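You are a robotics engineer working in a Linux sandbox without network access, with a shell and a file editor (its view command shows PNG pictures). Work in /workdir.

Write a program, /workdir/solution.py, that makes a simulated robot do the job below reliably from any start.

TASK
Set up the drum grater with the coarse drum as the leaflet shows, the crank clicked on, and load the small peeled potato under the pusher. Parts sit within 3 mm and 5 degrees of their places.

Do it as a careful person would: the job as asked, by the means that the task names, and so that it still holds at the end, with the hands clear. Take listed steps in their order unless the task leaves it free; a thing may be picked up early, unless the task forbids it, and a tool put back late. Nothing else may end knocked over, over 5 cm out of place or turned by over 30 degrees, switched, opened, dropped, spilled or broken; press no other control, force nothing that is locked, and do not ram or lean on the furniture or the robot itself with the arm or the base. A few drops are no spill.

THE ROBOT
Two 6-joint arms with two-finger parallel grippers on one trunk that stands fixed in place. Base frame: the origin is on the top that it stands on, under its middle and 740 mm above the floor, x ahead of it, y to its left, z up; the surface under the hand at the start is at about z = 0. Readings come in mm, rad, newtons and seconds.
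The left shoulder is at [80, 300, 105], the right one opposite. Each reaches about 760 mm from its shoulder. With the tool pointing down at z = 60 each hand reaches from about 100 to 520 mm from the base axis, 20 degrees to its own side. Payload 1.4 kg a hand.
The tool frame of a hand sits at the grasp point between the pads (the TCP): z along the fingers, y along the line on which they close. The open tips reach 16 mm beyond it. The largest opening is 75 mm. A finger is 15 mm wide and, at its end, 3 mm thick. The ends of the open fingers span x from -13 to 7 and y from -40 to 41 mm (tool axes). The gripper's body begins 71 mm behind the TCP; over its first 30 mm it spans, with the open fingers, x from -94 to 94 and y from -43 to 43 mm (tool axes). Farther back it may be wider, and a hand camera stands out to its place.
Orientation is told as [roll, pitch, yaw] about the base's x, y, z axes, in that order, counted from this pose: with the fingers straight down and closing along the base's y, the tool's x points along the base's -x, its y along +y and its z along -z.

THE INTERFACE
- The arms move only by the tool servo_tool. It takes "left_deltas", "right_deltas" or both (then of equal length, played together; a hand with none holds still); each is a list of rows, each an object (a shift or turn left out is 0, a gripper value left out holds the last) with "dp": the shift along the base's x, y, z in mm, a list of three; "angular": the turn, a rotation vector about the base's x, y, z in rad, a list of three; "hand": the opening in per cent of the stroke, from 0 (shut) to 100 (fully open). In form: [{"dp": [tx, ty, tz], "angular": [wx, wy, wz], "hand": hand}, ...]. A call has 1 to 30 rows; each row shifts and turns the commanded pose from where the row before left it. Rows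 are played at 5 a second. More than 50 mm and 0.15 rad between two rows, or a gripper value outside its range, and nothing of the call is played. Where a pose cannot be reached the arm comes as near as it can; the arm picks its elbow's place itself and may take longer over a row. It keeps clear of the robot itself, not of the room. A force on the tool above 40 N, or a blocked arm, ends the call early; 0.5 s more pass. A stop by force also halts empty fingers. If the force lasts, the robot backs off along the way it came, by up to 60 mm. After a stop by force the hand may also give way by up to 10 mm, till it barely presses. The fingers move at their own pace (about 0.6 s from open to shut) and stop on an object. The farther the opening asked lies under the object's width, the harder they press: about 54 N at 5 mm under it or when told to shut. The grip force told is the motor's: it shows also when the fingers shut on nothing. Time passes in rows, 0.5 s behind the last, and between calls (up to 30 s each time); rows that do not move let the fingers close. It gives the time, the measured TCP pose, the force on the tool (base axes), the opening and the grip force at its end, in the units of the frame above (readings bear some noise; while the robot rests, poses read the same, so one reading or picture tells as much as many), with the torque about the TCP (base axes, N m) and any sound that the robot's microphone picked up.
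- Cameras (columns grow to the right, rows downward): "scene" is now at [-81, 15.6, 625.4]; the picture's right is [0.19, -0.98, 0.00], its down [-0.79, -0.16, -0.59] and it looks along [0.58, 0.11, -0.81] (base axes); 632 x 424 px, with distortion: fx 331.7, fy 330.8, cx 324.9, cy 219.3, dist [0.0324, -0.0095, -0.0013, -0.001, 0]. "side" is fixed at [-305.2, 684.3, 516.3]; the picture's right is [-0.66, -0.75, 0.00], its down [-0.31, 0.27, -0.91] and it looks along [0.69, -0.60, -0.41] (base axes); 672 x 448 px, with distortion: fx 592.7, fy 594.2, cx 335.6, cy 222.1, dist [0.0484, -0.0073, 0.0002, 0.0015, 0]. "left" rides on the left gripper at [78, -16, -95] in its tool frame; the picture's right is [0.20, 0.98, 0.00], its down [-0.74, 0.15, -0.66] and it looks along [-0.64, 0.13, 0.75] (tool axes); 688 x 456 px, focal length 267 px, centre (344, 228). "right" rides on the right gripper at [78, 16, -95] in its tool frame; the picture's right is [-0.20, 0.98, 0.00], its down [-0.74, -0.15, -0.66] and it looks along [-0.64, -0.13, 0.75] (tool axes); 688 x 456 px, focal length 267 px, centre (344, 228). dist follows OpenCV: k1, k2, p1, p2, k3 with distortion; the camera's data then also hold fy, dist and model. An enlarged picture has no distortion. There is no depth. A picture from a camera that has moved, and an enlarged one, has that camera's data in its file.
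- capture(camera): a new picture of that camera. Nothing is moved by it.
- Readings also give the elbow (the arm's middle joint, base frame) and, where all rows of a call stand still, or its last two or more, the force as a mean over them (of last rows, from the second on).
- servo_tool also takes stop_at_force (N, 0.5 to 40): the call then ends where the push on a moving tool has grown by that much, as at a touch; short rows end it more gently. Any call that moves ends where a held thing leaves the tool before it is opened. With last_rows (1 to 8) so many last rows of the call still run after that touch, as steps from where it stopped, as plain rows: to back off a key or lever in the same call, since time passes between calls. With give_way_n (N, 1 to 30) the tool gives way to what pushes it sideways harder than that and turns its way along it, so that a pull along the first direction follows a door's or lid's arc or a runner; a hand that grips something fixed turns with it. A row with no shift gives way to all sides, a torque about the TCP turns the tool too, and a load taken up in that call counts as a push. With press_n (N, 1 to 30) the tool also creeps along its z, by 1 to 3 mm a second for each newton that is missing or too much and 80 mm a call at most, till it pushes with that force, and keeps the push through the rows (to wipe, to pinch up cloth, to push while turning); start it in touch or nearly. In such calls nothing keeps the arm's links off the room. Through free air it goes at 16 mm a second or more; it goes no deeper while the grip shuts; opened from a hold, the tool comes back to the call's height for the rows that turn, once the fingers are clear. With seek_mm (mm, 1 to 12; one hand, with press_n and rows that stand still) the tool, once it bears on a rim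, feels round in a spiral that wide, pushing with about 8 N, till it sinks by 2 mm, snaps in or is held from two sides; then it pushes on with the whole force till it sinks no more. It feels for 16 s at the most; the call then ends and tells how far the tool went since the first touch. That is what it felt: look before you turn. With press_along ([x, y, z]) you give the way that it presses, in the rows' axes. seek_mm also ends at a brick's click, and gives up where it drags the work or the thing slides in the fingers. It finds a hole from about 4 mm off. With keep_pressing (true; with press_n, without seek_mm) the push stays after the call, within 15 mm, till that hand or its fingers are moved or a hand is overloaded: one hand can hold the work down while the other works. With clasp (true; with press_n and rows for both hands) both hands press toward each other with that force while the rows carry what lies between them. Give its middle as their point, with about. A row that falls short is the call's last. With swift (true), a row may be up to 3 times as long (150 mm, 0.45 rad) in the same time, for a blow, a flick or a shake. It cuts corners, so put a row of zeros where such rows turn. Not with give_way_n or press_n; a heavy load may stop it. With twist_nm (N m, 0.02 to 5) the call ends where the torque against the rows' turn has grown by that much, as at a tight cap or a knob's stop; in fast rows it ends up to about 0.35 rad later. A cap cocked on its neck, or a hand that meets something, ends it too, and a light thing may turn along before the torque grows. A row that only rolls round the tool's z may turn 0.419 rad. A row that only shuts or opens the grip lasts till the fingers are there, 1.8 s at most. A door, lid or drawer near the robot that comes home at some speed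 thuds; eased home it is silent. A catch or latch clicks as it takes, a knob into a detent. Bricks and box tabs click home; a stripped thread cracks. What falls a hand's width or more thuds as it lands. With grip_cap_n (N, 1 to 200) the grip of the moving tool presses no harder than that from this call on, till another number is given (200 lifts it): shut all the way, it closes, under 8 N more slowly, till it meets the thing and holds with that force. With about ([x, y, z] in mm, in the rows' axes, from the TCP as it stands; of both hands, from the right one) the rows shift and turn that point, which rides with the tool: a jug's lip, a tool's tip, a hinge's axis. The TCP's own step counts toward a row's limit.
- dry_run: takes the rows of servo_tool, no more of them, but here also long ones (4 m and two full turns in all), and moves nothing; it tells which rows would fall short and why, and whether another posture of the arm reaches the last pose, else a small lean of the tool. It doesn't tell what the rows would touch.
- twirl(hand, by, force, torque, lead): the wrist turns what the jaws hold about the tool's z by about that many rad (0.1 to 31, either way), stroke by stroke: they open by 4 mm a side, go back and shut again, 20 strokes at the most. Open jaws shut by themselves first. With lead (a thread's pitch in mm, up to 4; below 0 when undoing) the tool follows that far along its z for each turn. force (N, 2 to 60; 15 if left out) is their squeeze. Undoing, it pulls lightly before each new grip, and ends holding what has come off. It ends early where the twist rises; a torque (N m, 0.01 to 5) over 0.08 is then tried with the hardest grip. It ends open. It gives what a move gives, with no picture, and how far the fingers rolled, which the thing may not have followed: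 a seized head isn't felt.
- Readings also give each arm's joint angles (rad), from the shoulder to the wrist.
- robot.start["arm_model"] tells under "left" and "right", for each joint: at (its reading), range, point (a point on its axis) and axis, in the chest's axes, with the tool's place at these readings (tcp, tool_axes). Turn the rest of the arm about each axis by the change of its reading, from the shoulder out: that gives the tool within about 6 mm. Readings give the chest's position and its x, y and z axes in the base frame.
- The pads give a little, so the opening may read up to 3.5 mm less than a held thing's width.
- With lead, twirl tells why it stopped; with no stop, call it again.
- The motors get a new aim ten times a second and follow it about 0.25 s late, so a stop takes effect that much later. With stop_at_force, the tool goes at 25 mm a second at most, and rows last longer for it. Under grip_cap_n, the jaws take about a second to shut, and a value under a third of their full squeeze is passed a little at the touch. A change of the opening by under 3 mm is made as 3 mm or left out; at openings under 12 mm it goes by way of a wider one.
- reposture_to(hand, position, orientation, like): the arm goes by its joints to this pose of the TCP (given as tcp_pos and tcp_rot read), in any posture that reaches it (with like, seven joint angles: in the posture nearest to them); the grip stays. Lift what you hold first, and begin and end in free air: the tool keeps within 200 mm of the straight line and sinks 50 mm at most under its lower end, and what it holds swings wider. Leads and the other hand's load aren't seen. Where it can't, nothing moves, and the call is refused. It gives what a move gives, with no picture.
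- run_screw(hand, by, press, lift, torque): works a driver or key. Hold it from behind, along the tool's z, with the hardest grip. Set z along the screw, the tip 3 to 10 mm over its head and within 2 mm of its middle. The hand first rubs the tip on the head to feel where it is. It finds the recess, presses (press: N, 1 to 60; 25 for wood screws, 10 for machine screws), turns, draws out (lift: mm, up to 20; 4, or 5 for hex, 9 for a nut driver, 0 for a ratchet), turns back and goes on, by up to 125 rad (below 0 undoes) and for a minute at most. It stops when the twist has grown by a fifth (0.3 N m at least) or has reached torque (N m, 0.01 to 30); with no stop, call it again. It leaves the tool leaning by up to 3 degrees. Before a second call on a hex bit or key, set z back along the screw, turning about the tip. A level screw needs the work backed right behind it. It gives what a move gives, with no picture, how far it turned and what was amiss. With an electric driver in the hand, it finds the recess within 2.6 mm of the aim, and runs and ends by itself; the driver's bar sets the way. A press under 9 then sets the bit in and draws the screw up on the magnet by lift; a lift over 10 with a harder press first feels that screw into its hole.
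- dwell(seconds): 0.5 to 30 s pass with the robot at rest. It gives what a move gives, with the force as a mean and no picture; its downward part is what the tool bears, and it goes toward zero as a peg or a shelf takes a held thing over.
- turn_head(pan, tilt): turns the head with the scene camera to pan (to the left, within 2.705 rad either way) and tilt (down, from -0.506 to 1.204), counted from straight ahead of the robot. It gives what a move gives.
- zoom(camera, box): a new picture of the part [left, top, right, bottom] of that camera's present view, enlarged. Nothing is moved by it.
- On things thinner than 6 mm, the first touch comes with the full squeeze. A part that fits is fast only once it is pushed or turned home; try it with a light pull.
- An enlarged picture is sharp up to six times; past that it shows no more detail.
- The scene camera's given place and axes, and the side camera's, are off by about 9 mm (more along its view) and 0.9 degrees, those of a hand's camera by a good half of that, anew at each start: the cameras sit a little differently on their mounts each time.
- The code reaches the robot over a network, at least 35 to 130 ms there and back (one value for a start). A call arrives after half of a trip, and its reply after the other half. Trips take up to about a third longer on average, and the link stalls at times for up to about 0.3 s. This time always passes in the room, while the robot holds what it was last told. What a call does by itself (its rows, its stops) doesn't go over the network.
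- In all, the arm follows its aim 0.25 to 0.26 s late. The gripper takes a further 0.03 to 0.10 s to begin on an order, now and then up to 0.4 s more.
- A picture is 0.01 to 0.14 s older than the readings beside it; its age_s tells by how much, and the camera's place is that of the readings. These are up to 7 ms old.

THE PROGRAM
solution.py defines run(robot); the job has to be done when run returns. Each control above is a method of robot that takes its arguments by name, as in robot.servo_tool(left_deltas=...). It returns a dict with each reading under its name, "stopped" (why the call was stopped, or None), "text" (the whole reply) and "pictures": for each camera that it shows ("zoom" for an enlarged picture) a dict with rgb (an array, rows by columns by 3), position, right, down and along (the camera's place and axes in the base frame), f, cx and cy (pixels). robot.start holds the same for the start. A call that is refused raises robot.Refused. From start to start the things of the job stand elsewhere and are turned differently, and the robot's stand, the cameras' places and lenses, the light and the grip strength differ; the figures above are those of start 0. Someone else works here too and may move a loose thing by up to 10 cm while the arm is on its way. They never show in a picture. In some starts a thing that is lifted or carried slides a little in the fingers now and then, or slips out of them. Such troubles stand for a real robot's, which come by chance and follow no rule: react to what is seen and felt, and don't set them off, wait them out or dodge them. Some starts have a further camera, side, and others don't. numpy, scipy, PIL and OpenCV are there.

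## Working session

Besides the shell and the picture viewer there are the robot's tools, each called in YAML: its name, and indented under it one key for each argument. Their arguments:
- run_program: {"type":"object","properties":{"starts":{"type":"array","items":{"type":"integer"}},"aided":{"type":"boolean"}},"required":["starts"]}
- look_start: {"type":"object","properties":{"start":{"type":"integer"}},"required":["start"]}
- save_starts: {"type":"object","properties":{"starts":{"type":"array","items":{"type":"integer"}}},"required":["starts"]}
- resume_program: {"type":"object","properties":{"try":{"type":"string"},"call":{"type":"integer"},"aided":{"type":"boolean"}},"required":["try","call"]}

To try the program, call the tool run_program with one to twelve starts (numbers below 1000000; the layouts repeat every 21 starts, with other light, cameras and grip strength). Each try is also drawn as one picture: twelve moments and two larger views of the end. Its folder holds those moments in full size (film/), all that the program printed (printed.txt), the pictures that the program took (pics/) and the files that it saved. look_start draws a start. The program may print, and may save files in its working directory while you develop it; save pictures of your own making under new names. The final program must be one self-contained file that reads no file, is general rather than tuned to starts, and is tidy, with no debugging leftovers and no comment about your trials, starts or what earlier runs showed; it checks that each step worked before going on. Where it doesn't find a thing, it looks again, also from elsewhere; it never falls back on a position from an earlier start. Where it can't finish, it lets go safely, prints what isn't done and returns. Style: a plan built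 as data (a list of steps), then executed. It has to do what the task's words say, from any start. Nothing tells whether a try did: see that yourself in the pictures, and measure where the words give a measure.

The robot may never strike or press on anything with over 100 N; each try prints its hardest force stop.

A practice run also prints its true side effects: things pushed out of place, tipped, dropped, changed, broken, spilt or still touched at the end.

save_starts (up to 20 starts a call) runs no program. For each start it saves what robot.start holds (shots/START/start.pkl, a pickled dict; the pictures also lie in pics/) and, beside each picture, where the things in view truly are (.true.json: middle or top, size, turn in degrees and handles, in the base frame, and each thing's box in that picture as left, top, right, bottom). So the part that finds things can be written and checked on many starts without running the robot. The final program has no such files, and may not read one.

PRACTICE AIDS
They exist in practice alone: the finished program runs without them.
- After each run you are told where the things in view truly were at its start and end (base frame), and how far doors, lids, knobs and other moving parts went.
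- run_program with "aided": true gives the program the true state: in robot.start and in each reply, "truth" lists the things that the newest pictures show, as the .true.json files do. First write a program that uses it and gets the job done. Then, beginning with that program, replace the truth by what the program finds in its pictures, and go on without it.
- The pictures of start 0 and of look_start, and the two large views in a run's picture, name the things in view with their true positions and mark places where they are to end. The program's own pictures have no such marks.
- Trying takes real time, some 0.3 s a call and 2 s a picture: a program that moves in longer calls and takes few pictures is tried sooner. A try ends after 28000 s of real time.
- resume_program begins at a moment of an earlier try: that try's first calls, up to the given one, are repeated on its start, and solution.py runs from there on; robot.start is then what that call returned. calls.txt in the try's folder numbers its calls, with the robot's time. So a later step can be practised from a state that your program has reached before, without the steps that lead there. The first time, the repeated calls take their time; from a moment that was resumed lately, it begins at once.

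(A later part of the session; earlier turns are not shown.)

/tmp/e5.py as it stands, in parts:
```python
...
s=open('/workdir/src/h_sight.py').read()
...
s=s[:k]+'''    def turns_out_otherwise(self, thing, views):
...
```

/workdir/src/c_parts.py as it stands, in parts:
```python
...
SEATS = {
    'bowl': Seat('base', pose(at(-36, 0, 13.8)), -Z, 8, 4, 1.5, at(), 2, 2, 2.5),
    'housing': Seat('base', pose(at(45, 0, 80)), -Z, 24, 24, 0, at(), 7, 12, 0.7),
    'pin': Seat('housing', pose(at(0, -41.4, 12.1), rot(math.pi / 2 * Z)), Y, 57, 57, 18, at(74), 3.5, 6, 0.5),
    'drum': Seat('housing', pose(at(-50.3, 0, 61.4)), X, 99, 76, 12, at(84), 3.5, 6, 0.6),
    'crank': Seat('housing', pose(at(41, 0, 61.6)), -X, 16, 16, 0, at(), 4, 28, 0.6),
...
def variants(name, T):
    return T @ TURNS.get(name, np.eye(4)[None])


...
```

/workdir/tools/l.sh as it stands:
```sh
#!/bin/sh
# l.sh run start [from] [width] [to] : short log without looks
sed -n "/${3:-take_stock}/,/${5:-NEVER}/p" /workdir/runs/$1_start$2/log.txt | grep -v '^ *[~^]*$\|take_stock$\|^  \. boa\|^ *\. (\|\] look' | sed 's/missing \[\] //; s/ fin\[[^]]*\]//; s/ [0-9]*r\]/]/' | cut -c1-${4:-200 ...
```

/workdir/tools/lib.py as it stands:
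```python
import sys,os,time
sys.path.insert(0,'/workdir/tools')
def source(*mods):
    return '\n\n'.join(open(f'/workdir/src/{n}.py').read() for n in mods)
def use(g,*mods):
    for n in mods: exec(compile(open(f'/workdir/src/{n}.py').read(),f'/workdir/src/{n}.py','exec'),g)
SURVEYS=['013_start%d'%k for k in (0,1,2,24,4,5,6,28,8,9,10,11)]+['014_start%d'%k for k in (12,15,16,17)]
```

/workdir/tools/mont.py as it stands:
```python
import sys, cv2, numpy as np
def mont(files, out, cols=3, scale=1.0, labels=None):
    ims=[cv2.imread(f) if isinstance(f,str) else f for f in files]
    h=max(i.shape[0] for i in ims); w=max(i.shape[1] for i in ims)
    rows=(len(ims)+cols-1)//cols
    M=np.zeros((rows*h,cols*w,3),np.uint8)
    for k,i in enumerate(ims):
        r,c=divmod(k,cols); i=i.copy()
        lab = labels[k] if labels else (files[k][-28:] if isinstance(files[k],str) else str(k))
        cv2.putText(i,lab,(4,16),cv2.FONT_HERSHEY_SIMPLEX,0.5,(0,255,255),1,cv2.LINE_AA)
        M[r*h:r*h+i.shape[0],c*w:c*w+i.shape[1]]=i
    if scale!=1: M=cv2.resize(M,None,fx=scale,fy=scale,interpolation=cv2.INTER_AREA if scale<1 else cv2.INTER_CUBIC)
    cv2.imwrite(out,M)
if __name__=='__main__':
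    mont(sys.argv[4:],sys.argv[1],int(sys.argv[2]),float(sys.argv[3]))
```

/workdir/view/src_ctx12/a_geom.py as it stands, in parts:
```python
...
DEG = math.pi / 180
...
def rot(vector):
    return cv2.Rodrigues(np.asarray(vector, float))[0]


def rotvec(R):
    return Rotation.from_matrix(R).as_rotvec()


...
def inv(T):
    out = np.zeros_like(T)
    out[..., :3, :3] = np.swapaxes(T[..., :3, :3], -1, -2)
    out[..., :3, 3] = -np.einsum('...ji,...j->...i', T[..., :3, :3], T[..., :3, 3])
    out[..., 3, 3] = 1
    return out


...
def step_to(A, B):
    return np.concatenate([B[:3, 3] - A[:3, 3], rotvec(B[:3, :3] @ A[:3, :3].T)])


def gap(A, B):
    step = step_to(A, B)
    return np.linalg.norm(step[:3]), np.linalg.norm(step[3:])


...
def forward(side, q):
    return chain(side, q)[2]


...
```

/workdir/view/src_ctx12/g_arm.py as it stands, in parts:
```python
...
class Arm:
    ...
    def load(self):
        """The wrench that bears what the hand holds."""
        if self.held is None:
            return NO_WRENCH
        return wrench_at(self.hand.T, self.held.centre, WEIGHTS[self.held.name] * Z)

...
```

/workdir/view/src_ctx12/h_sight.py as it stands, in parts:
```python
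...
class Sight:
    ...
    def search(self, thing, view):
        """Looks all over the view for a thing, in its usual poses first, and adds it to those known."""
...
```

View /workdir/view/a.jpg

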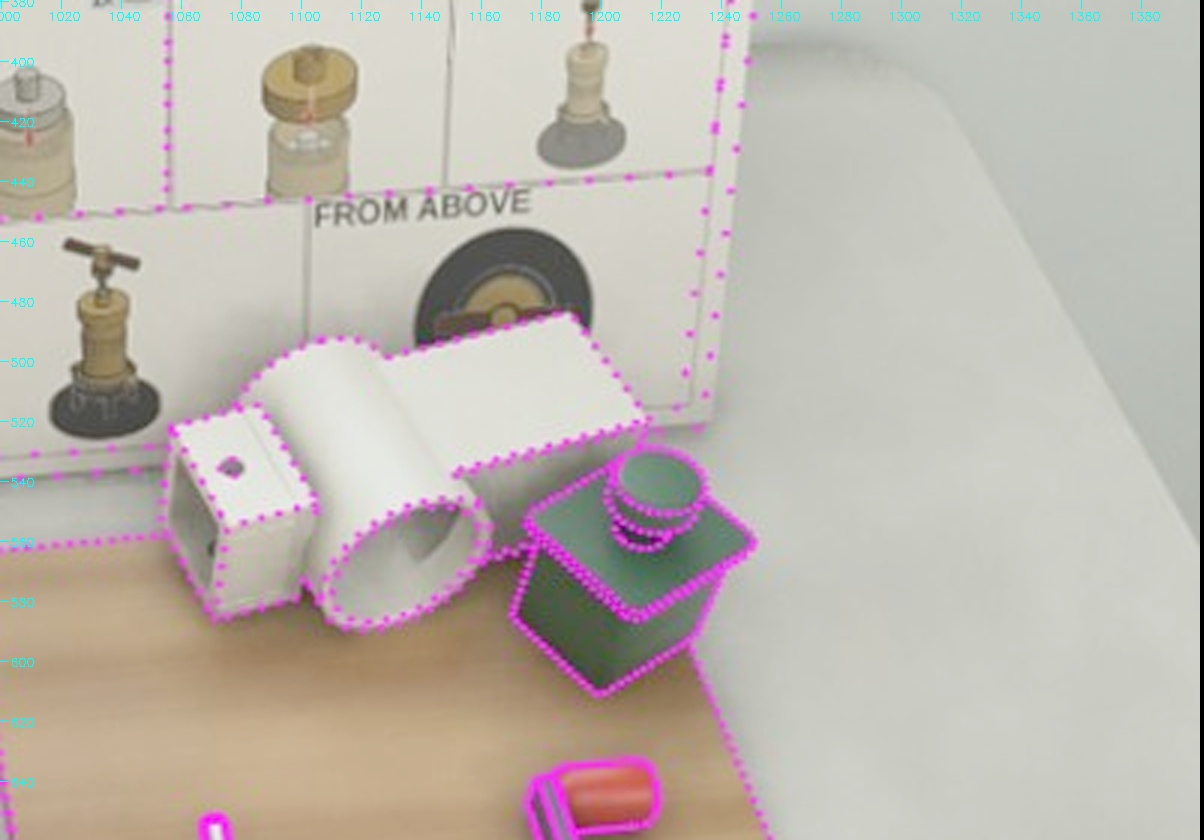

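```bash
cd /workdir/tools; cat > t42.py <<'EOF'
import re,glob,sys
for r in sorted(glob.glob('/workdir/runs/0*_start*')):
    if r.split('/')[-1][:3] < '028' or r.split('/')[-1][:3] in ('031','032','034','036','037'): continue
    try: L=open(r+'/log.txt').read().split('\n')
    except: continue
    part=None; last=''; sv=''
    for i,l in enumerate(L):
        m=re.search(r'\] (pick|insert|hand_over|put_down|let_go|fit|set_aside) ?(\w+)? ?(\w+)?',l)
        if m:
            last=m.group(1)
            if last=='pick': part=m.group(3)
        if 'survey' in l: sv=l
        if 'TROUBLE' in l and 'left the tool' in l:
            nx=next((x for x in L[i:] if 'survey' in x),'')
            g=lambda s:(re.search(part[:3]+r'[\[<][^\]>]*',s) or [''])[0]
            print(r.split('/')[-1],part,last,re.search(r'row \d+',l)[0],g(sv),'->',g(nx))
EOF
python t42.py; ./l.sh 038 68 | cut -c1-260 | grep -v "^ *\. " | sed -n 1,200p | cut -c1-200 | grep -n "TROUBLE\|pick\|put_down\|hand_over" | head -60
```

```text
029_start47 crank insert row 8 cra[254,-438,21 -> cra[309,-348,22
030_start45 crank insert row 5 cra[320,-448,21 -> 
030_start45 crank put_down row 10  -> cra[447,-384,13
030_start51 pusher pick row 9 pus[452,-276,47 -> pus[453,-293,47
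030_start53 housing pick row 9 hou[442,-195,88 -> hou[446,-192,88
033_start41 bowl insert row 21 bow[353,190,34 -> bow[320,-83,41
033_start41 crank pick row 11 cra[265,-447,21 -> cra[259,-464,21
033_start41 crank insert row 10 cra[302,-376,21 -> 
033_start55 pusher insert row 18 pus[448,-341,47 -> pus[426,-254,36
033_start55 pusher insert row 11 pus[426,-254,36 -> 
033_start58 bowl insert row 17 bow[338,194,34 -> bow<0.0 1.0
033_start59 crank insert row 9 cra[315,-288,21 -> cra[245,-137,17
035_start61 pusher insert row 4 pus[419,-324,48 -> pus[417,-324,47
035_start64 crank pick row 11 cra[244,-433,21 -> cra[241,-434,21
038_start67 housing pick row 11 hou[418,-161,88 -> hou[466,-244,41
038_start68 crank insert row 8 cra[254,-438,21 -> cra[375,-382,22
038_start68 crank pick row 10 cra[375,-382,22 -> cra[383,-377,22
038_start68 pusher pick row 10 pus[216,-534,43 -> 
038_start68 pusher pick row 8 pus[215,-541,37 -> 
7:  [94 130s] pick left bowl grip([48.  0. 36.] w2 back62)
12:  [154 199s] pick right housing grip([  0.   0. 140.] w54 back68)
13:  [180 232s] hand_over right  grip([-22.   0.  62.] w63 back56)
19:  [284 371s] pick right pin grip([60.  0.  0.] w7 back48)
20:  [306 411s] hand_over right  grip([6. 0. 0.] w18 back48)
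30:  [466 628s] pick left drum grip([4. 0. 0.] w59 back48)
39:  [609 804s] pick right crank grip([ 44.   0. -52.] w21 back48)
43:    [662 876s] TROUBLE a move ended early: stopped in row 8 (right hand): the held thing left the tool; the commanded pose is now the measured one
47:  [684 905s] pick right crank grip([ 44.   0. -52.] w21 back48)
48:    [704 938s] TROUBLE a move ended early: stopped in row 10 (right hand): the held thing left the tool; the commanded pose is now the measured one
52:  [719 950s] pick right crank grip([ 44.   0. -52.] w21 back48)
59:  [823 1085s] pick right potato grip([0. 0. 0.] w42 back49)
68:  [940 1217s] pick right pusher grip([ 0.  0. 69.] w29 back48)
69:    [957 1247s] TROUBLE a move ended early: stopped in row 10 (right hand): the held thing left the tool; the commanded pose is now the measured one
74:  [990 1292s] pick right pusher grip([ 0.  0. 69.] w29 back48)
75:    [1009 1315s] TROUBLE a move ended early: stopped in row 8 (right hand): the held thing left the tool; the commanded pose is now the measured one
80:  [1042 1360s] pick right pusher grip([ 0.  0. 69.] w29 back48)
82:    [1444 1715s] TROUBLE the pusher does not go in
```

```bash
cd /workdir/tools; ./l.sh 038 68 | cut -c1-330 | awk '/pick right potato/{f=1} f' | head -120
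```

```text
  [823 1085s] pick right potato grip([0. 0. 0.] w42 back49)
    . opening 45.1
  . seat 3.0
  [843 1127s] insert right
    . off 1.7 0.9 (2.2 F2) (1.3) (1.2) (1.4) (1.0) (1.0) (1.6)
    . off 1.1 1.5 (1.6) (1.1) (1.2) (1.0)
    . off 0.5 1.1 left -0.1
  [870 1152s] let_go right housing
  [873 1157s] peek
    . hopper 1.00 seated potato 1.00
  [889 1170s] survey 103 bas[274,-128,52] hou<-1.2 0.1> bow<0.0 1.5> dru<0.6 0.6> pus[216,-534,43] pin<0.8 2.9> cra<-0.7 10.0> pot<0.0 0.0>
[889 1170s] hang_crank crank
  . opening 21.3
  . knob off 10.8 (2.3 F5) (1.8) (1.3) (1.3) (1.2) (1.2) (1.2)
  . knob off 2.7 (4.3 F2) (1.0) (0.9) (0.8) (0.8) (0.8) (0.7)
  . knob off 1.1
  [923 1204s] let_go right
  [940 1217s] survey 111 bas[274,-128,52] hou<-0.4 0.1> bow<0.0 1.5> dru<0.7 1.5> pus[216,-534,43] pin<1.0 2.7> cra<-0.4 1.2> pot<0.0 0.0>
[940 1217s] fit pusher
  . [1.7 1.8 5.2 5.2]
  [940 1217s] pick right pusher grip([ 0.  0. 69.] w29 back48)
    . alike 16:2
    . opening 29.0 <<957 stopped in row 10 (right hand): the held thing left the tool; the commanded pose is now the measured one>>
    [957 1247s] TROUBLE a move ended early: stopped in row 10 (right hand): the held thing left the tool; the commanded pose is now the measured one
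  [957 1247s] withdraw right
    . opening 0.0
  [972 1256s] survey 115 missing ['pusher'] bas[274,-128,52] hou<-0.5 0.0> bow<0.0 1.4> dru<0.7 1.4> pin<1.2 2.3> cra<-0.5 0.9> pot<0.0 0.0>
  [986 1276s] survey 116 bas[274,-128,52] hou<-0.4 0.0> bow<0.0 1.5> dru<0.8 1.2> pin<1.2 2.2> cra<-0.7 1.0> pot<0.0 0.0> pus[215,-541,37]
[990 1292s] fit pusher
  . [1.7 1.8 5.2 5.2]
  [990 1292s] pick right pusher grip([ 0.  0. 69.] w29 back48)
    . alike 46:8
    . opening 29.0 <<1009 stopped in row 8 (right hand): the held thing left the tool; the commanded pose is now the measured one>>
    [1009 1315s] TROUBLE a move ended early: stopped in row 8 (right hand): the held thing left the tool; the commanded pose is now the measured one
  [1009 1315s] withdraw right
    . opening 0.0
  [1024 1325s] survey 120 missing ['pusher'] bas[274,-128,52] hou<-0.5 0.1> bow<0.0 1.5> dru<0.7 1.2> pin<1.2 2.3> cra<-0.6 1.0> pot<0.0 0.0>
  [1038 1345s] survey 121 bas[274,-128,52] hou<-0.5 0.1> bow<0.0 1.5> dru<0.8 1.2> pin<1.2 2.2> cra<-0.7 1.0> pot<0.0 0.0> pus[213,-542,38]
[1042 1360s] fit pusher
  . [1.7 1.8 5.2 5.2]
  [1042 1360s] pick right pusher grip([ 0.  0. 69.] w29 back48)
    . alike 41:3
    . opening 29.0 alike 71:11
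  . seat 5.1
  [1065 1386s] insert right
    . watch 0.64 of 114 alike 115:10
    . off 0.8 0.5 (1.4) (1.0) (0.7) (0.5) alike 142:17
    . off 0.4 0.5 27.1~0.4/0/1 25.3~2.4/0/1 24.1~1.4/1/1 21.5~1.2/1/2 21.4~1.4/2/1 19.7~2.7/2/4 21.2~1.3/2/2 20.0~2.2/3/5 20.8~1.5/3/2 18.9~3.0/3/4 20.6~1.8/3/3 18.5~3.0/3/4 20.6~2.0/3/3 18.7~3.4/3/5 
    . off 0.2 0.2 (0.7) (0.9) (0.6) (0.6) (0.6) (0.4) alike 143:12
    . off 0.7 0.3 27.7~0.7/0/0 26.4~1.3/0/1 23.8~1.3/0/0 21.6~1.3/0/1 21.7~1.2/1/2 21.0~2.2/2/2 20.9~0.2/3/3 18.9~1.8/3/5 20.4~0.8/3/6 17.7~1.8/3/5 19.7~2.4/3/2 left 19.5 alike 101:11
    . off 0.6 0.3 27.9~0.6/0/0 26.4~0.8/0/-0 24.0~1.5/0/0 21.3~0.7/0/1 21.7~0.7/1/3 20.4~1.2/1/2 21.3~0.5/2/4 20.1~1.0/2/6 20.8~1.9/2/2 19.0~1.6/2/4 21.2~1.4/2/1 20.8~1.3/3/4 20.9~1.4/3/2 19.5~1.5/3/4
    . off 0.7 0.2 27.9~0.7/0/1 25.9~0.8/0/1 22.4~0.4/0/0 21.7~0.1/1/2 20.9~1.2/2/3 20.9~1.5/3/4 18.9~1.8/3/4 20.3~1.2/3/1 19.5~1.5/3/4 20.8~1.5/3/1 left 20.1 alike 105:14
    . off 0.6 0.5 28.5~0.6/0/1 25.2~2.5/0/1 21.3~0.4/0/1 20.8~1.3/1/2 20.0~2.3/2/4 20.4~1.7/2/1 19.8~2.3/3/4 18.6~3.4/3/6 19.9~1.4/3/2 18.6~2.4/3/5 20.0~2.0/3/1 18.9~2.2/3/6 20.1~1.3/3/1 18.8~1.9/3/4 
    . off 1.6 0.8 (1.8) (1.7) (1.8) (1.6) (1.7) (0.8) (0.8) alike 136:9
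    . off 0.4 0.9 25.8~0.4/0/1 20.8~1.5/0/1 21.4~0.9/1/2 20.9~2.0/2/4 20.4~1.7/3/6 20.3~1.8/3/5 left 20.5 alike 109:7
    . off 0.5 0.6 27.7~0.5/0/-1 25.7~1.5/0/1 22.4~0.8/0/1 21.5~0.5/1/3 21.7~0.5/2/4 20.9~0.7/2/5 20.8~1.1/2/5 left 20.7 alike 107:11
    . off 0.2 0.8 28.1~0.2/0/0 23.7~2.0/0/0 21.2~0.9/0/1 21.1~2.4/1/1 20.4~2.8/2/2 20.9~2.7/3/1 20.2~2.4/3/5 left 20.8 alike 110:11
    . off 0.7 0.2 27.4~0.7/0/1 24.0~1.7/0/0 21.5~2.3/0/3 21.8~2.8/1/0 21.2~2.9/2/3 21.2~1.3/3/6 18.8~2.9/3/5 21.2~2.3/3/2 left 20.6 alike 136:18
    . off 0.8 0.3 27.5~0.7/0/1 24.4~0.6/0/-1 21.8~0.4/0/1 21.4~1.2/1/2 21.3~0.7/2/3 20.3~1.1/2/4 20.8~0.9/2/5 19.3~1.5/2/5 20.9~0.7/2/1 20.7~0.8/3/5 20.4~0.6/3/6 19.0~1.6/3/6 20.7~1.1/3/1 left 20.1 al
    [1444 1715s] TROUBLE the pusher does not go in
  [1444 1715s] withdraw right
    . opening 28.7 11.3~0.0/0/3 6.4~0.7/0/2 4.9~0.9/0/2 2.2~1.8/0/2
  . alike 70:22
  [1465 1741s] survey 151 bas[274,-128,52] hou<-0.2 0.1> bow<0.0 1.7> dru<0.7 1.4> pin<1.1 2.6> cra<-0.7 2.4> pot<0.0 0.0> pus[199,-490,262]
[1465 1741s] fit pusher
  . seat 10.1
  [1465 1741s] insert right
    . watch 0.70 of 109 alike 105:13
    . off 0.2 0.7 (0.5) alike 134:12
    . off 0.5 0.4 27.0~0.6/0/1 24.7~1.4/0/0 22.5~0.7/0/-0 18.0~1.4/0/1 15.8~0.3/0/0 10.8~0.2/0/0 5.8~0.6/0/0 5.4~0.8/1/0 0.8~0.4/0/-0 left -1.0
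  [1495 1783s] let_go right housing
  [1516 1813s] survey 156 bas[274,-128,52] hou<-0.6 0.1> bow<0.0 1.4> dru<0.7 1.6> pin<1.1 2.7> cra<-0.4 2.5> pot<0.0 0.0> pus<-3.3 2.7>
[1516 1813s] end MB 615 cpu 324
```

```bash
cd /workdir; ls runs/038_start68 | grep "v1[2-5]" | tr '\n' ' '; python tools/mont.py view/a.jpg 3 0.75 runs/038_start68/v127_{left,right,scene}.jpg runs/038_start68/v153_{left,right,scene}.jpg
```

```text
v120_survey.jpg v121_survey.jpg v122_right.jpg v123_right.jpg v124_right.jpg v125_right.jpg v126_left.jpg v126_right.jpg v126_scene.jpg v127_left.jpg v127_right.jpg v127_scene.jpg v128_left.jpg v128_right.jpg v128_scene.jpg v129_left.jpg v129_right.jpg v129_scene.jpg v130_left.jpg v130_right.jpg v130_scene.jpg v131_left.jpg v131_right.jpg v131_scene.jpg v132_left.jpg v132_right.jpg v132_scene.jpg v133_left.jpg v133_right.jpg v133_scene.jpg v134_left.jpg v134_right.jpg v134_scene.jpg v135_left.jpg v135_right.jpg v135_scene.jpg v136_left.jpg v136_right.jpg v136_scene.jpg v137_left.jpg v137_right.jpg v137_scene.jpg v138_left.jpg v138_right.jpg v138_scene.jpg v139_left.jpg v139_right.jpg v139_scene.jpg v140_left.jpg v140_right.jpg v140_scene.jpg v141_left.jpg v141_right.jpg v141_scene.jpg v142_left.jpg v142_right.jpg v142_scene.jpg v143_left.jpg v143_right.jpg v143_scene.jpg v144_left.jpg v144_right.jpg v144_scene.jpg v145_left.jpg v145_right.jpg v145_scene.jpg v146_left.jpg v146_right.jpg v146_scene.jpg v147_left.jpg v147_right.jpg v147_scene.jpg v148_left.jpg v148_right.jpg v148_scene.jpg v149_left.jpg v149_right.jpg v149_scene.jpg v150_right.jpg v151_survey.jpg v152_left.jpg v152_right.jpg v152_scene.jpg v153_left.jpg v153_right.jpg v153_scene.jpg v154_left.jpg v154_right.jpg v154_scene.jpg v155_left.jpg v155_right.jpg v155_scene.jpg v156_survey.jpg 
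```

View /workdir/view/a.jpg

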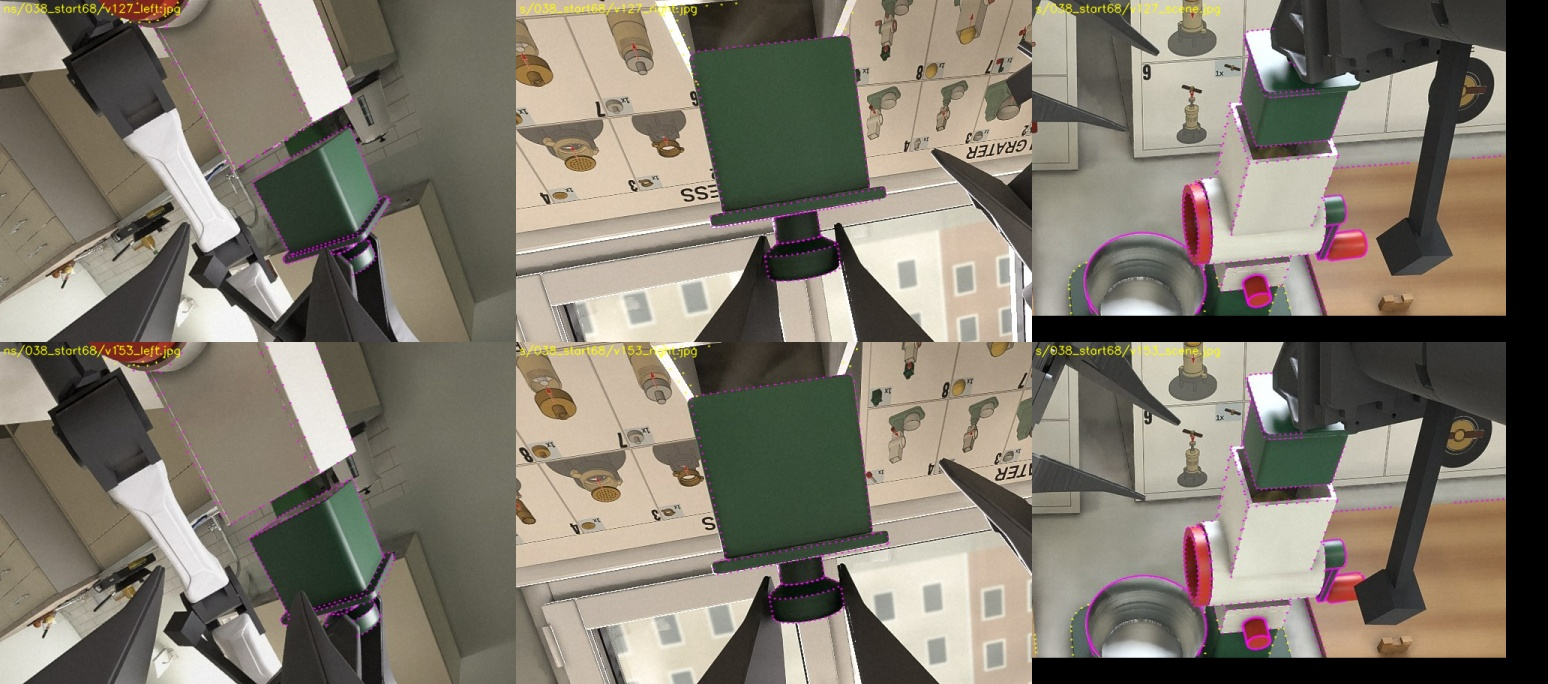

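```bash
cd /workdir; python - <<'EOF'
import cv2,numpy as np
r='runs/038_start68/'
def c(f,box,s=2):
    im=cv2.imread(r+f); x0,y0,x1,y1=box; return cv2.resize(im[y0:y1,x0:x1],None,fx=s,fy=s,interpolation=cv2.INTER_CUBIC)
print(cv2.imread(r+'v127_left.jpg').shape,cv2.imread(r+'v127_scene.jpg').shape)
rows=[]
for n in ('127','153'):
    rows.append(np.hstack([c('v%s_left.jpg'%n,(200,0,540,260)),c('v%s_scene.jpg'%n,(180,70,480,330))]))
cv2.imwrite('view/a.jpg',np.vstack(rows))
EOF
cd tools; ./l.sh 038 68 0 100000 >/dev/null; grep -n "look 12[5-9]\|look 15[2-5]" ../runs/038_start68/log.txt | cut -c1-420; cat ../src/e_fit.py
```

```text
(456, 688, 3) (421, 632, 3)
339:    [1065 1386s 2052r] look 125 r:boa51,pus70 | pus 0.5/0.5
343:    [1073 1407s 2082r] look 126 s:boa57,hou74,dru62,bow81,pus67,cra66,pin79 l:hou70,pus60 r:pus68 | pus 0.6/0.7 hou 3.7/1.9
345:    [1083 1414s 2092r] look 127 s:boa57,hou74,dru65,bow81,pus67,cra65,pin80 l:hou71,pus60 r:pus68 | pus 0.2/0.2 hou 0.4/0.1
347:    [1090 1419s 2101r] look 128 s:boa56,hou73,dru60,bow80,pus70,cra64,pin81 l:hou72,pus62 r:hou83,pus69 | pus 0.6/0.8 hou 0.9/0.2
349:    [1176 1501s 2299r] look 129 s:boa56,hou76,dru62,bow77,pus67,cra63,pin83 l:hou73,pus58 r:hou92,pus66 | pus 0.6/1.1 hou 1.6/0.8
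402:    [1472 1763s 2812r] look 152 s:boa58,hou74,dru66,bow79,pus68,cra60,pin79 l:hou77,pus56 r:pus60 | pus 0.3/0.7 hou 3.2/0.6
404:    [1481 1770s 2822r] look 153 s:boa57,hou74,dru60,bow82,pus66,cra62,pin83 l:hou80,pus56 r:pus61 | pus 0.1/0.3 hou 0.9/0.2
406:    [1485 1772s 2828r] look 154 s:boa57,hou74,dru62,bow69,pus70,cra64,pin83 l:hou79,pus53 r:hou88,pus64 | pus 1.6/0.7 hou 2.4/0.6
409:  [1501 1788s 2850r] look 155 s:hou72,dru62,bow79,pus47,cra66,pin82 l:hou81,pus60 r:hou79,pus63 | pus 5.2/3.0 hou 2.8/0.3
def slack(mm, degrees):
    """How far a pose may be off: standard deviations along and about three axes."""
    return np.diag(np.concatenate([np.broadcast_to(mm, 3), np.broadcast_to(degrees, 3) * DEG]))


def level_slack(mm, degrees):
    return slack((mm, mm, 0), (0, 0, degrees))


def match_template(maps, layers, pixels, weights, low, span):
    """Sums the maps under a set of points for every shift from low to low + span."""
    total = np.zeros(span[::-1], np.float32)
    height, width = maps[0].shape
    for layer, (x, y), weight in zip(layers, (np.rint(pixels).astype(int) + low).tolist(), weights):
        x0, y0, x1, y1 = max(x, 0), max(y, 0), min(x + span[0], width), min(y + span[1], height)
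        if x0 < x1 and y0 < y1:
            total[y0 - y:y1 - y, x0 - x:x1 - x] += weight * maps[layer][y0:y1, x0:x1]
    return total


def template(trace, shrink):
    """Points to match for a trace: (index in the trace, layer, offset in pixels, weight)."""
    index = np.arange(len(trace))
    direction = np.arctan2(trace.normal[:, 1], trace.normal[:, 0]) / math.pi * DIRECTIONS
    tinted = index[trace.outline & (trace.colour != COLOURS.index('steel'))][::2]
    return (np.concatenate([index, tinted]),
            np.concatenate([np.rint(direction).astype(int) % DIRECTIONS, DIRECTIONS + trace.colour[tinted]]),
            np.concatenate([0 * trace.normal, -(1.5 + shrink) * trace.normal[tinted]]),
            np.concatenate([np.full(len(index), 1 / len(index)), np.full(len(tinted), 0.4 / max(len(tinted), 1))]))


class Fit:
    """Moves frames, each within its slack, till the things' lines lie on the pictures' edges."""

    def __init__(self, slacks, scenery):
        self.scenery, self.free, count = scenery, {}, 0
        for f, S in slacks.items():
            S = S[:, np.abs(S).sum(0) > 0]
            self.free[f] = f.local, S, slice(count, count + S.shape[1])
            count += S.shape[1]
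        self.u, self.information = np.zeros(count), np.eye(count)
        self.pairs, self.support = [], {}

    def set(self, u):
        self.u = u
        for f, (start, S, part) in self.free.items():
            f.local = nudged(start, S @ u[part])

    def motion(self, points, thing, observer):
        """How points on a thing move against an observer, by the unknowns."""
        out = np.zeros((len(points), 3, len(self.u)))
        for sign, lineage in ((1, thing.lineage()), (-1, observer.lineage())):
            for f in lineage:
                if f in self.free:
                    _, S, part = self.free[f]
                    R = f.parent.T[:3, :3] if f.parent else np.eye(3)
                    swing = np.cross((R @ S[3:]).T, (points - f.T[:3, 3])[:, None])
                    out[:, :, part] += sign * (R @ S[:3] + swing.transpose(0, 2, 1))
        return out

    def flow(self, trace):
        """How a trace's pixels move by the unknowns."""
        camera = trace.view.camera
        points = apply(trace.thing.T, trace.own)
        local = apply(inv(camera.T), points)
        moves = camera.T[:3, :3].T @ self.motion(points, trace.thing, camera)
        return trace.scale[:, None, None] * (moves[:, :2] - (local[:, :2] / local[:, 2:])[..., None] * moves[:, 2:])

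    def scan(self, trace, most=3):
        """The best few coarse matches of a trace within what is still unknown."""
        root = np.linalg.cholesky(np.linalg.inv(self.information))
        flow = self.flow(trace) @ root
        drift = flow.mean(0)
        spread = drift @ drift.T + np.eye(2)
        to_shift = drift.T @ np.linalg.inv(spread)
        bend = ((flow - drift) @ (np.eye(len(self.u)) - to_shift @ drift)).reshape(-1, len(self.u))
        _, size, modes = np.linalg.svd(bend, full_matrices=False)
        size, modes = size[:4] / math.sqrt(len(trace)), modes[:4]
        window = np.minimum(3 * np.sqrt(np.diag(spread)), 260)
        if window.max() < 5 and size[0] < 1.5:
            return [self.u]
        shrink = int(np.clip(max(window.max() / 28, size[0] / 2.5), 1, max(1, np.ptp(trace.pixels, axis=0).max() / 36)))
        step = 1.3 * shrink / np.maximum(size, 1e-3)
        while np.prod(2 * np.floor(2.6 / step) + 1) > 140:
            step *= 1.15
        reach = np.ceil(window / shrink).astype(int)
        shifts = shrink * np.stack(np.meshgrid(*(np.arange(-r, r + 1) for r in reach)), -1)
        far = np.einsum('...i,ij,...j', shifts, np.linalg.inv(spread), shifts)
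        index, layers, offsets, weights = template(trace, shrink)
        found = []
        for amounts in itertools.product(*(np.arange(-(2.6 // s), 2.6 // s + 1) * s for s in step)):
            if np.linalg.norm(amounts) < 3:
                v = modes.T @ amounts
                pixels = ((trace.pixels + flow @ v)[index] + offsets + 0.5) / shrink - 0.5
                score = match_template(trace.view.search_maps(shrink), layers, pixels, weights, -reach, 2 * reach + 1)
                score = score - 0.008 * (far + v @ v)
                for _ in range(2):
                    at = np.unravel_index(score.argmax(), score.shape)
                    found.append((score[at], v + to_shift @ shifts[at]))
                    score = np.where(np.abs(shifts - shifts[at]).max(-1) < 3 * shrink, -1, score)
        chosen = []
        for _, v in sorted(found, key=lambda item: -item[0]):
            if all(np.sqrt(((flow @ (v - w)) ** 2).sum(1).mean()) > 2.5 * shrink for w in chosen):
                chosen.append(v)
                if len(chosen) == most:
                    break
        return [self.u + root @ v for v in chosen]

    def polish(self, pairs, mean, information, spreads, count=300):
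        """Settles on the nearest edges; gives the information after it and each pair's support.

        Each match has two more unknowns of its own: the thing may show a little swollen or scaled.
        """
        known, size = len(self.u), len(self.u) + 2 * len(pairs)
        prior, support = np.eye(size), dict.fromkeys(pairs, 0.0)
        prior[:known, :known] = information
        for spread in spreads:
            terms = []
            for k, (view, thing) in enumerate(pairs):
                trace = Trace(view, thing, self.scenery, count)
                if len(trace) >= 8:
                    trace.find_edges(int(2.5 * spread + 2))
                    rough = ROUGHNESS.get(thing.name, 0.1) * trace.scale
                    rows = np.zeros((len(trace), size))
                    rows[:, :known] = np.einsum('ni,nij->nj', trace.normal, self.flow(trace))
                    rows[:, known + 2 * k] = trace.outline * np.hypot(0.3, rough)
                    rows[:, known + 2 * k + 1] = 0.003 * (trace.normal * (trace.pixels - trace.pixels.mean(0))).sum(1)
                    terms.append((trace, rows, rough, min(1, 40 / len(trace)) / (0.3 ** 2 + rough ** 2)))
            step, away = np.zeros(size), np.append(mean - self.u, np.zeros(size - known))
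            for width in spread * np.array([1, 1, 1, 0.8, 0.8, 0.65, 0.65]):
                total, pull = prior.copy(), prior @ (away - step)
                for trace, rows, rough, worth in terms:
                    miss, sure = trace.weigh(rows @ step, np.maximum(width, rough)[:, None])
                    weighted = rows.T * (sure * worth / max(1, width))
                    total += weighted @ rows
                    pull += weighted @ miss
                step = step + np.linalg.solve(total, pull)
            self.set(self.u + step[:known])
            for trace, rows, rough, _ in terms:
                miss = (trace.offsets - (rows @ step)[:, None]) / np.maximum(0.9, 0.2 * trace.scale + rough)[:, None]
                support[trace.view, trace.thing] = float((trace.good * np.exp(-0.5 * miss ** 2)).max(1).mean())
        return np.linalg.inv(np.linalg.inv(total)[:known, :known]), support

    def lock(self, view, thing, needed=0.3):
        """Finds a thing in a view, and keeps the match if enough of its lines are there."""
        trace = Trace(view, thing, self.scenery, 110)
        if len(trace) < 14:
            return False
        mean, results = self.u, []
        for start in self.scan(trace):
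            self.set(start)
            information, support = self.polish([(view, thing)], mean, self.information, (4, 2, 1.2), 200)
            off = self.u - mean
            results.append((support[view, thing] - 0.004 * off @ self.information @ off, self.u, information))
        score, u, information = max(results, key=lambda result: result[0])
        self.support[view, thing] = score
        self.set(u if score >= needed else mean)
        if score >= needed:
            self.information = information
            self.pairs.append((view, thing))
        return score >= needed

    def finish(self):
        """Settles all matches together."""
        count = len(self.u)
        self.information, support = self.polish(self.pairs, np.zeros(count), np.eye(count), (1.6, 1.0), 500)
        self.support.update(support)


def match(slacks, scenery, views, things, around):
    """Fits frames to views of things, and of those around them; in another order if the first leaves doubt.

    slacks holds one or more choices of slack for each frame; a later one is tried where an earlier one fails.
    Gives the best fit, and the pairs of a view and a thing that it should have matched.
    """
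    def rank(thing, level):
        return level > 0 and thing not in things, -thing.shape.radius

    shares = {}
    for view, thing in itertools.product(views, [*things, *around]):
        trace = Trace(view, thing, scenery, 110)
        if len(trace) >= 14 and (len(trace) > 0.3 * trace.unhidden or trace.share > 0.2):
            shares[view, thing] = math.sqrt(trace.share) * (1 if thing in things else 0.3)
    wanted, results = [pair for pair in shares if pair[1] in things], []
    ranked = sorted(views, key=lambda view: -sum(shares.get((view, thing), 0) for thing in things))
    for level, choice in enumerate(slacks):
        for first in ranked:
            order = sorted(ranked, key=lambda view: view is not first)
            fit = Fit(choice, scenery)
            for pair in itertools.product(order, sorted([*things, *around], key=lambda t: rank(t, level))):
                if pair in shares:
                    fit.lock(*pair, 0.45 if pair not in wanted else 0.22 if pair[1].name in ROUGHNESS else 0.33)
            fit.finish()
            worth = sum(fit.support[pair] * shares[pair] for pair in fit.pairs) - 0.003 * fit.u @ fit.u - 0.05 * level
            least = min([fit.support.get(pair, 0) for pair in wanted], default=1) * (fit.u @ fit.u < 45)
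            results.append((worth, least, fit.u, fit))
            fit.set(0 * fit.u)
            if least > 0.58:
                break
        _, least, u, fit = max(results, key=lambda result: result[0])
        if least > 0.45:
            break
    fit.set(u)
    return fit, wanted
```

View /workdir/view/a.jpg

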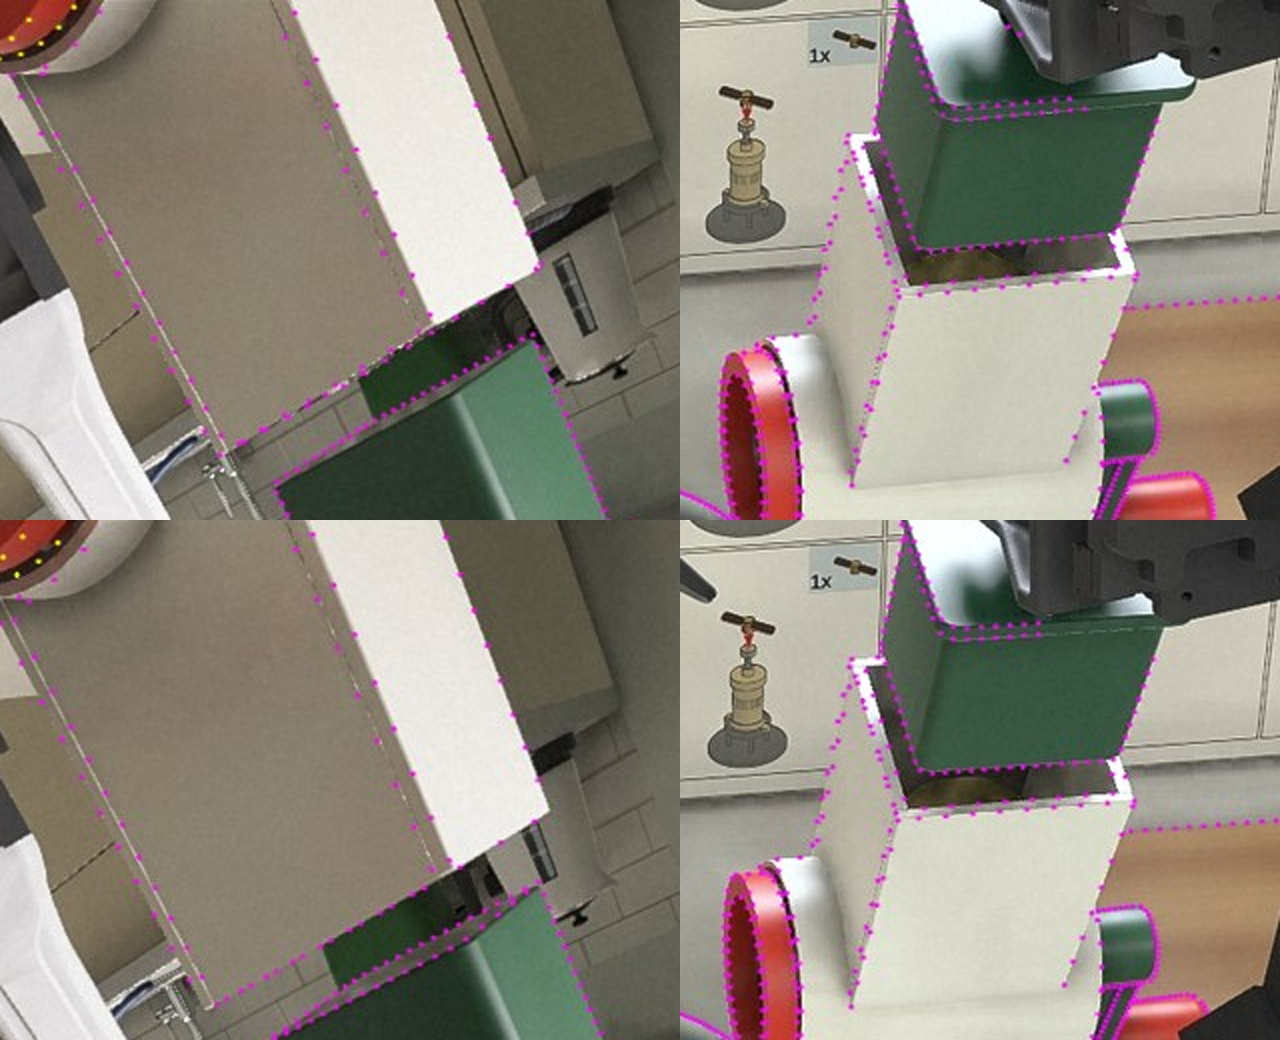

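```bash
cd /workdir/tools; cat > t43.py <<'EOF'
from t8 import *
run,name=sys.argv[1:3]
for n in range(int(sys.argv[3]),int(sys.argv[4])+1):
    st=pickle.load(open('/workdir/runs/%s/state%03d.pkl'%(run,n),'rb')); th={k:T for k,T,p in st['things']}
    seat=SEATS[name]; P=th[seat.on]; L=inv(P)@th[name]
    best=min(variants(name,seat.local),key=lambda T:gap(T,L)[1]); s=step_to(best,L)
    side=[p for k,T,p in st['things'] if k==name][0]
    H=forward(side.split()[0],st['arms'][side.split()[0]][0]) if side and 'hand' in side else np.eye(4)
    G=inv(H)@th[name]
    print(n,np.round(s[:3],1),np.round(s[3:]/DEG,1),'| parent',np.round(P[:3,3],1),np.round(rotvec(P[:3,:3]@rot(Z*math.pi/2))/DEG,1),'| inhand',np.round(G[:3,3],1),np.round(rotvec(G[:3,:3])/DEG,1))
EOF
OMP_NUM_THREADS=1 python t43.py 038_start68 pusher 125 155; grep -n "look 12[7-9]\|look 13" -A1 ../runs/038_start68/log.txt | cut -c1-100 | grep look
```

```text
125 [ 361.2  -57.8 -161. ] [ -2.9   9.6 -37.2] | parent [ 273.2 -173.1   79.5] [-0.   0.  -0.6] | inhand [58.8 -0.6 38.1] [-78.2 -99.2  44.7]
126 [ 3.8 -1.5 45.6] [ 0.3  0.5 -1.5] | parent [ 273.3 -173.2   79.5] [-0.1  0.   1.4] | inhand [58.7  0.5 38.4] [-78.4 -99.6  45.3]
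127 [-0.8 -0.  37.1] [ 0.4 -0.3  0.3] | parent [ 273.1 -173.1   79.7] [-0.1  0.1  1.3] | inhand [58.8  0.3 38.2] [-78.3 -99.6  45. ]
128 [-0.1 -0.4 32.1] [-0.3 -0.1  0.4] | parent [ 273.  -172.9   79.9] [-0.  -0.   1.3] | inhand [59.4  0.1 37.5] [-78.3 -98.8  45.4]
129 [-5.2  2.6 33.9] [-0.2  1.2  1. ] | parent [ 272.7 -172.9   80.2] [-0.1  0.   0.6] | inhand [59.7  0.7 36.5] [-77.9 -98.2  46.5]
130 [-0.1  0.2 37.1] [0.1 0.  0.1] | parent [ 272.6 -172.9   80.2] [-0.1  0.   0.7] | inhand [59.6  0.7 36.6] [-77.8 -98.2  46.6]
131 [ 0.7  0.3 32.7] [ 0.1 -0.2 -0.2] | parent [ 272.6 -172.8   80.3] [-0.1 -0.   0.6] | inhand [59.9  0.3 36.2] [-78.  -97.9  46.4]
132 [-1.6 -0.3 35.6] [0.1 1.1 0.1] | parent [ 272.6 -172.8   80.2] [-0.1  0.1  0.6] | inhand [59.8  1.1 36.4] [-77.5 -97.9  47.5]
133 [ 2.  -0.1 32.9] [-0.2 -0.2 -0. ] | parent [ 272.7 -172.8   80.2] [-0.  -0.   0.6] | inhand [60.2  0.5 35.7] [-77.7 -97.5  47.1]
134 [ 3.9 -0.4 36.9] [-0.6  0.3 -0. ] | parent [ 272.5 -172.9   80.3] [-0.1  0.1  0.7] | inhand [60.6  0.4 34.8] [-77.2 -96.2  47.9]
135 [-1.1 -0.6 32.9] [ 0.1 -0.2  0.1] | parent [ 272.4 -172.8   80.5] [-0.1  0.   0.6] | inhand [61.1  0.3 34.2] [-77.2 -96.1  47.7]
136 [-2.3  1.5 36.3] [ 0.2  0.4 -0.2] | parent [ 272.4 -172.8   80.5] [-0.1  0.   0.7] | inhand [60.6  0.7 34.7] [-77.  -96.3  48.1]
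137 [-0.3  0.9 33.5] [ 0.1 -0.4 -0.1] | parent [ 272.4 -172.8   80.4] [-0.1  0.   0.6] | inhand [60.6  0.7 34.7] [-77.1 -96.3  48.1]
138 [ 0.9  4.  35.5] [1.9 0.4 0. ] | parent [ 272.3 -172.8   80.4] [-0.   0.1  0.7] | inhand [59.8  0.7 36.1] [-78.3 -97.1  47.7]
139 [ 1.4 -0.8 30.2] [ 0.6 -0.6  0.1] | parent [ 272.5 -172.8   80.3] [-0.  -0.   0.6] | inhand [60.3  0.3 35.4] [-78.2 -96.8  47.3]
140 [-0.4 -1.6 30.8] [ 0.9 -0.1  0.2] | parent [ 272.3 -172.8   80.5] [-0.1  0.   0.6] | inhand [60.6  0.2 35.3] [-78.4 -96.9  47.1]
141 [ 0.7  0.7 36.2] [ 0.6  0.5 -0.3] | parent [ 272.4 -172.8   80.4] [-0.1  0.1  0.7] | inhand [59.9  0.5 35.9] [-78.4 -96.8  47.6]
142 [ 1.5  1.4 32.7] [-0.2 -0.5 -0.1] | parent [ 272.3 -172.7   80.5] [-0.   0.   0.6] | inhand [60.2 -0.3 35.4] [-78.2 -96.3  47.3]
143 [ 2.3  0.1 36.3] [1.1 0.4 0.1] | parent [ 272.2 -172.8   80.5] [-0.1  0.1  0.5] | inhand [60.2  0.4 35.4] [-78.  -96.4  47.7]
144 [-1.7 -1.9 33.1] [-0.1 -0.8  0.1] | parent [ 272.2 -172.7   80.6] [-0.   0.   0.6] | inhand [60.8  0.  34.7] [-78.  -95.8  47.7]
145 [-2.2 -0.3 34.9] [ 0.7  1.6 -0.9] | parent [ 272.2 -172.8   80.6] [-0.1  0.1  0.5] | inhand [60.3  0.5 35.2] [-77.9 -96.3  48. ]
146 [ 2.4 -1.9 32.4] [ 0.1 -0.2 -0.1] | parent [ 272.3 -172.8   80.6] [-0.  -0.   0.4] | inhand [60.7 -0.  34.5] [-78.1 -95.7  47.8]
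147 [ 3.2 -0.  35.3] [ 0.   0.4 -0.2] | parent [ 272.3 -172.8   80.5] [-0.1  0.1  0.2] | inhand [60.7  0.  34.5] [-78.1 -95.3  48.4]
148 [-1.6  2.5 32.5] [-0.2 -0.2 -0.1] | parent [ 272.3 -172.9   80.6] [-0.1  0.   0.2] | inhand [61.1 -0.  34. ] [-77.9 -95.2  48.1]
149 [-3.   3.5 35.5] [0.5 1.1 0.2] | parent [ 272.3 -172.9   80.6] [-0.1  0.1  0.2] | inhand [60.5  0.5 34.8] [-77.9 -95.6  48.4]
150 [303.9 -84.1  18.6] [-25.6  11.  -63.9] | parent [ 272.3 -172.9   80.6] [-0.1  0.   0.2] | inhand [60.4  0.2 35. ] [-78.9 -95.1  49. ]
151 [303.2 -86.3  19.2] [-25.5  11.1 -64.2] | parent [ 272.8 -173.3   79.8] [-0.1  0.1  0.5] | inhand [60.4  0.2 35. ] [-78.9 -95.1  49. ]
152 [ 0.6  0.3 40.3] [-0.  -0.5  0.1] | parent [ 273.  -173.2   79.8] [-0.1  0.   0.4] | inhand [60.2  0.6 35.2] [-78.5 -95.8  48.6]
153 [-0.1 -0.2 37.2] [-0.6 -0.1 -0.3] | parent [ 272.9 -173.2   79.8] [-0.1  0.   0.3] | inhand [60.4  0.5 35. ] [-78.4 -95.5  48.7]
154 [ 0.1 -0.5 32. ] [-0.2 -0.3 -0.3] | parent [ 272.6 -173.    80.3] [-0.  -0.   0.3] | inhand [61.6 -0.1 33.8] [-78.3 -95.1  48. ]
155 [-0.3 -0.1 -1.8] [-2.5 -1.2 -0.2] | parent [ 272.7 -173.    79.9] [0.  0.1 0.3] | inhand [ 272.8 -172.7  207.6] [ 1.1  2.9 90.1]
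29:    [116 160s 259r] look 13 s:boa81,bow75 l:boa77,bow78 | bow 2.5/0.1
345:    [1083 1414s 2092r] look 127 s:boa57,hou74,dru65,bow81,pus67,cra65,pin80 l:hou71,pus60 r:pus6
347:    [1090 1419s 2101r] look 128 s:boa56,hou73,dru60,bow80,pus70,cra64,pin81 l:hou72,pus62 r:hou8
349:    [1176 1501s 2299r] look 129 s:boa56,hou76,dru62,bow77,pus67,cra63,pin83 l:hou73,pus58 r:hou9
351:    [1185 1507s 2308r] look 130 s:boa57,hou74,dru63,bow79,pus67,cra61,pin80 l:hou75,pus58 r:pus6
353:    [1194 1512s 2317r] look 131 s:boa56,hou75,dru64,bow73,pus66,cra64,pin80 l:hou74,pus60 r:hou8
355:    [1210 1526s 2347r] look 132 s:boa56,hou75,dru60,bow74,pus68,cra63,pin81 l:hou75,pus59 r:pus6
357:    [1218 1531s 2356r] look 133 s:boa56,hou72,dru63,bow72,pus65,cra64,pin80 l:hou74,pus59 r:hou9
359:    [1254 1564s 2429r] look 134 s:boa57,hou75,dru62,bow81,pus68,cra63,pin79 l:hou75,pus58 r:pus6
361:    [1262 1569s 2439r] look 135 s:boa56,hou76,dru61,bow80,pus69,cra65,pin82 l:hou75,pus57 r:hou8
363:    [1277 1583s 2468r] look 136 s:boa57,hou75,dru63,bow77,pus64,cra61,pin82 l:hou74,pus58 r:pus6
365:    [1285 1588s 2477r] look 137 s:boa57,hou74,dru62,bow80,pus68,cra64,pin81 l:hou72,pus56 r:pus6
367:    [1327 1627s 2568r] look 138 s:boa57,hou73,dru63,bow78,pus65,cra61,pin81 l:hou75,pus59 r:pus6
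369:    [1336 1632s 2577r] look 139 s:boa55,hou74,dru62,bow81,pus67,cra64,pin78 l:hou73,pus59 r:hou8
```

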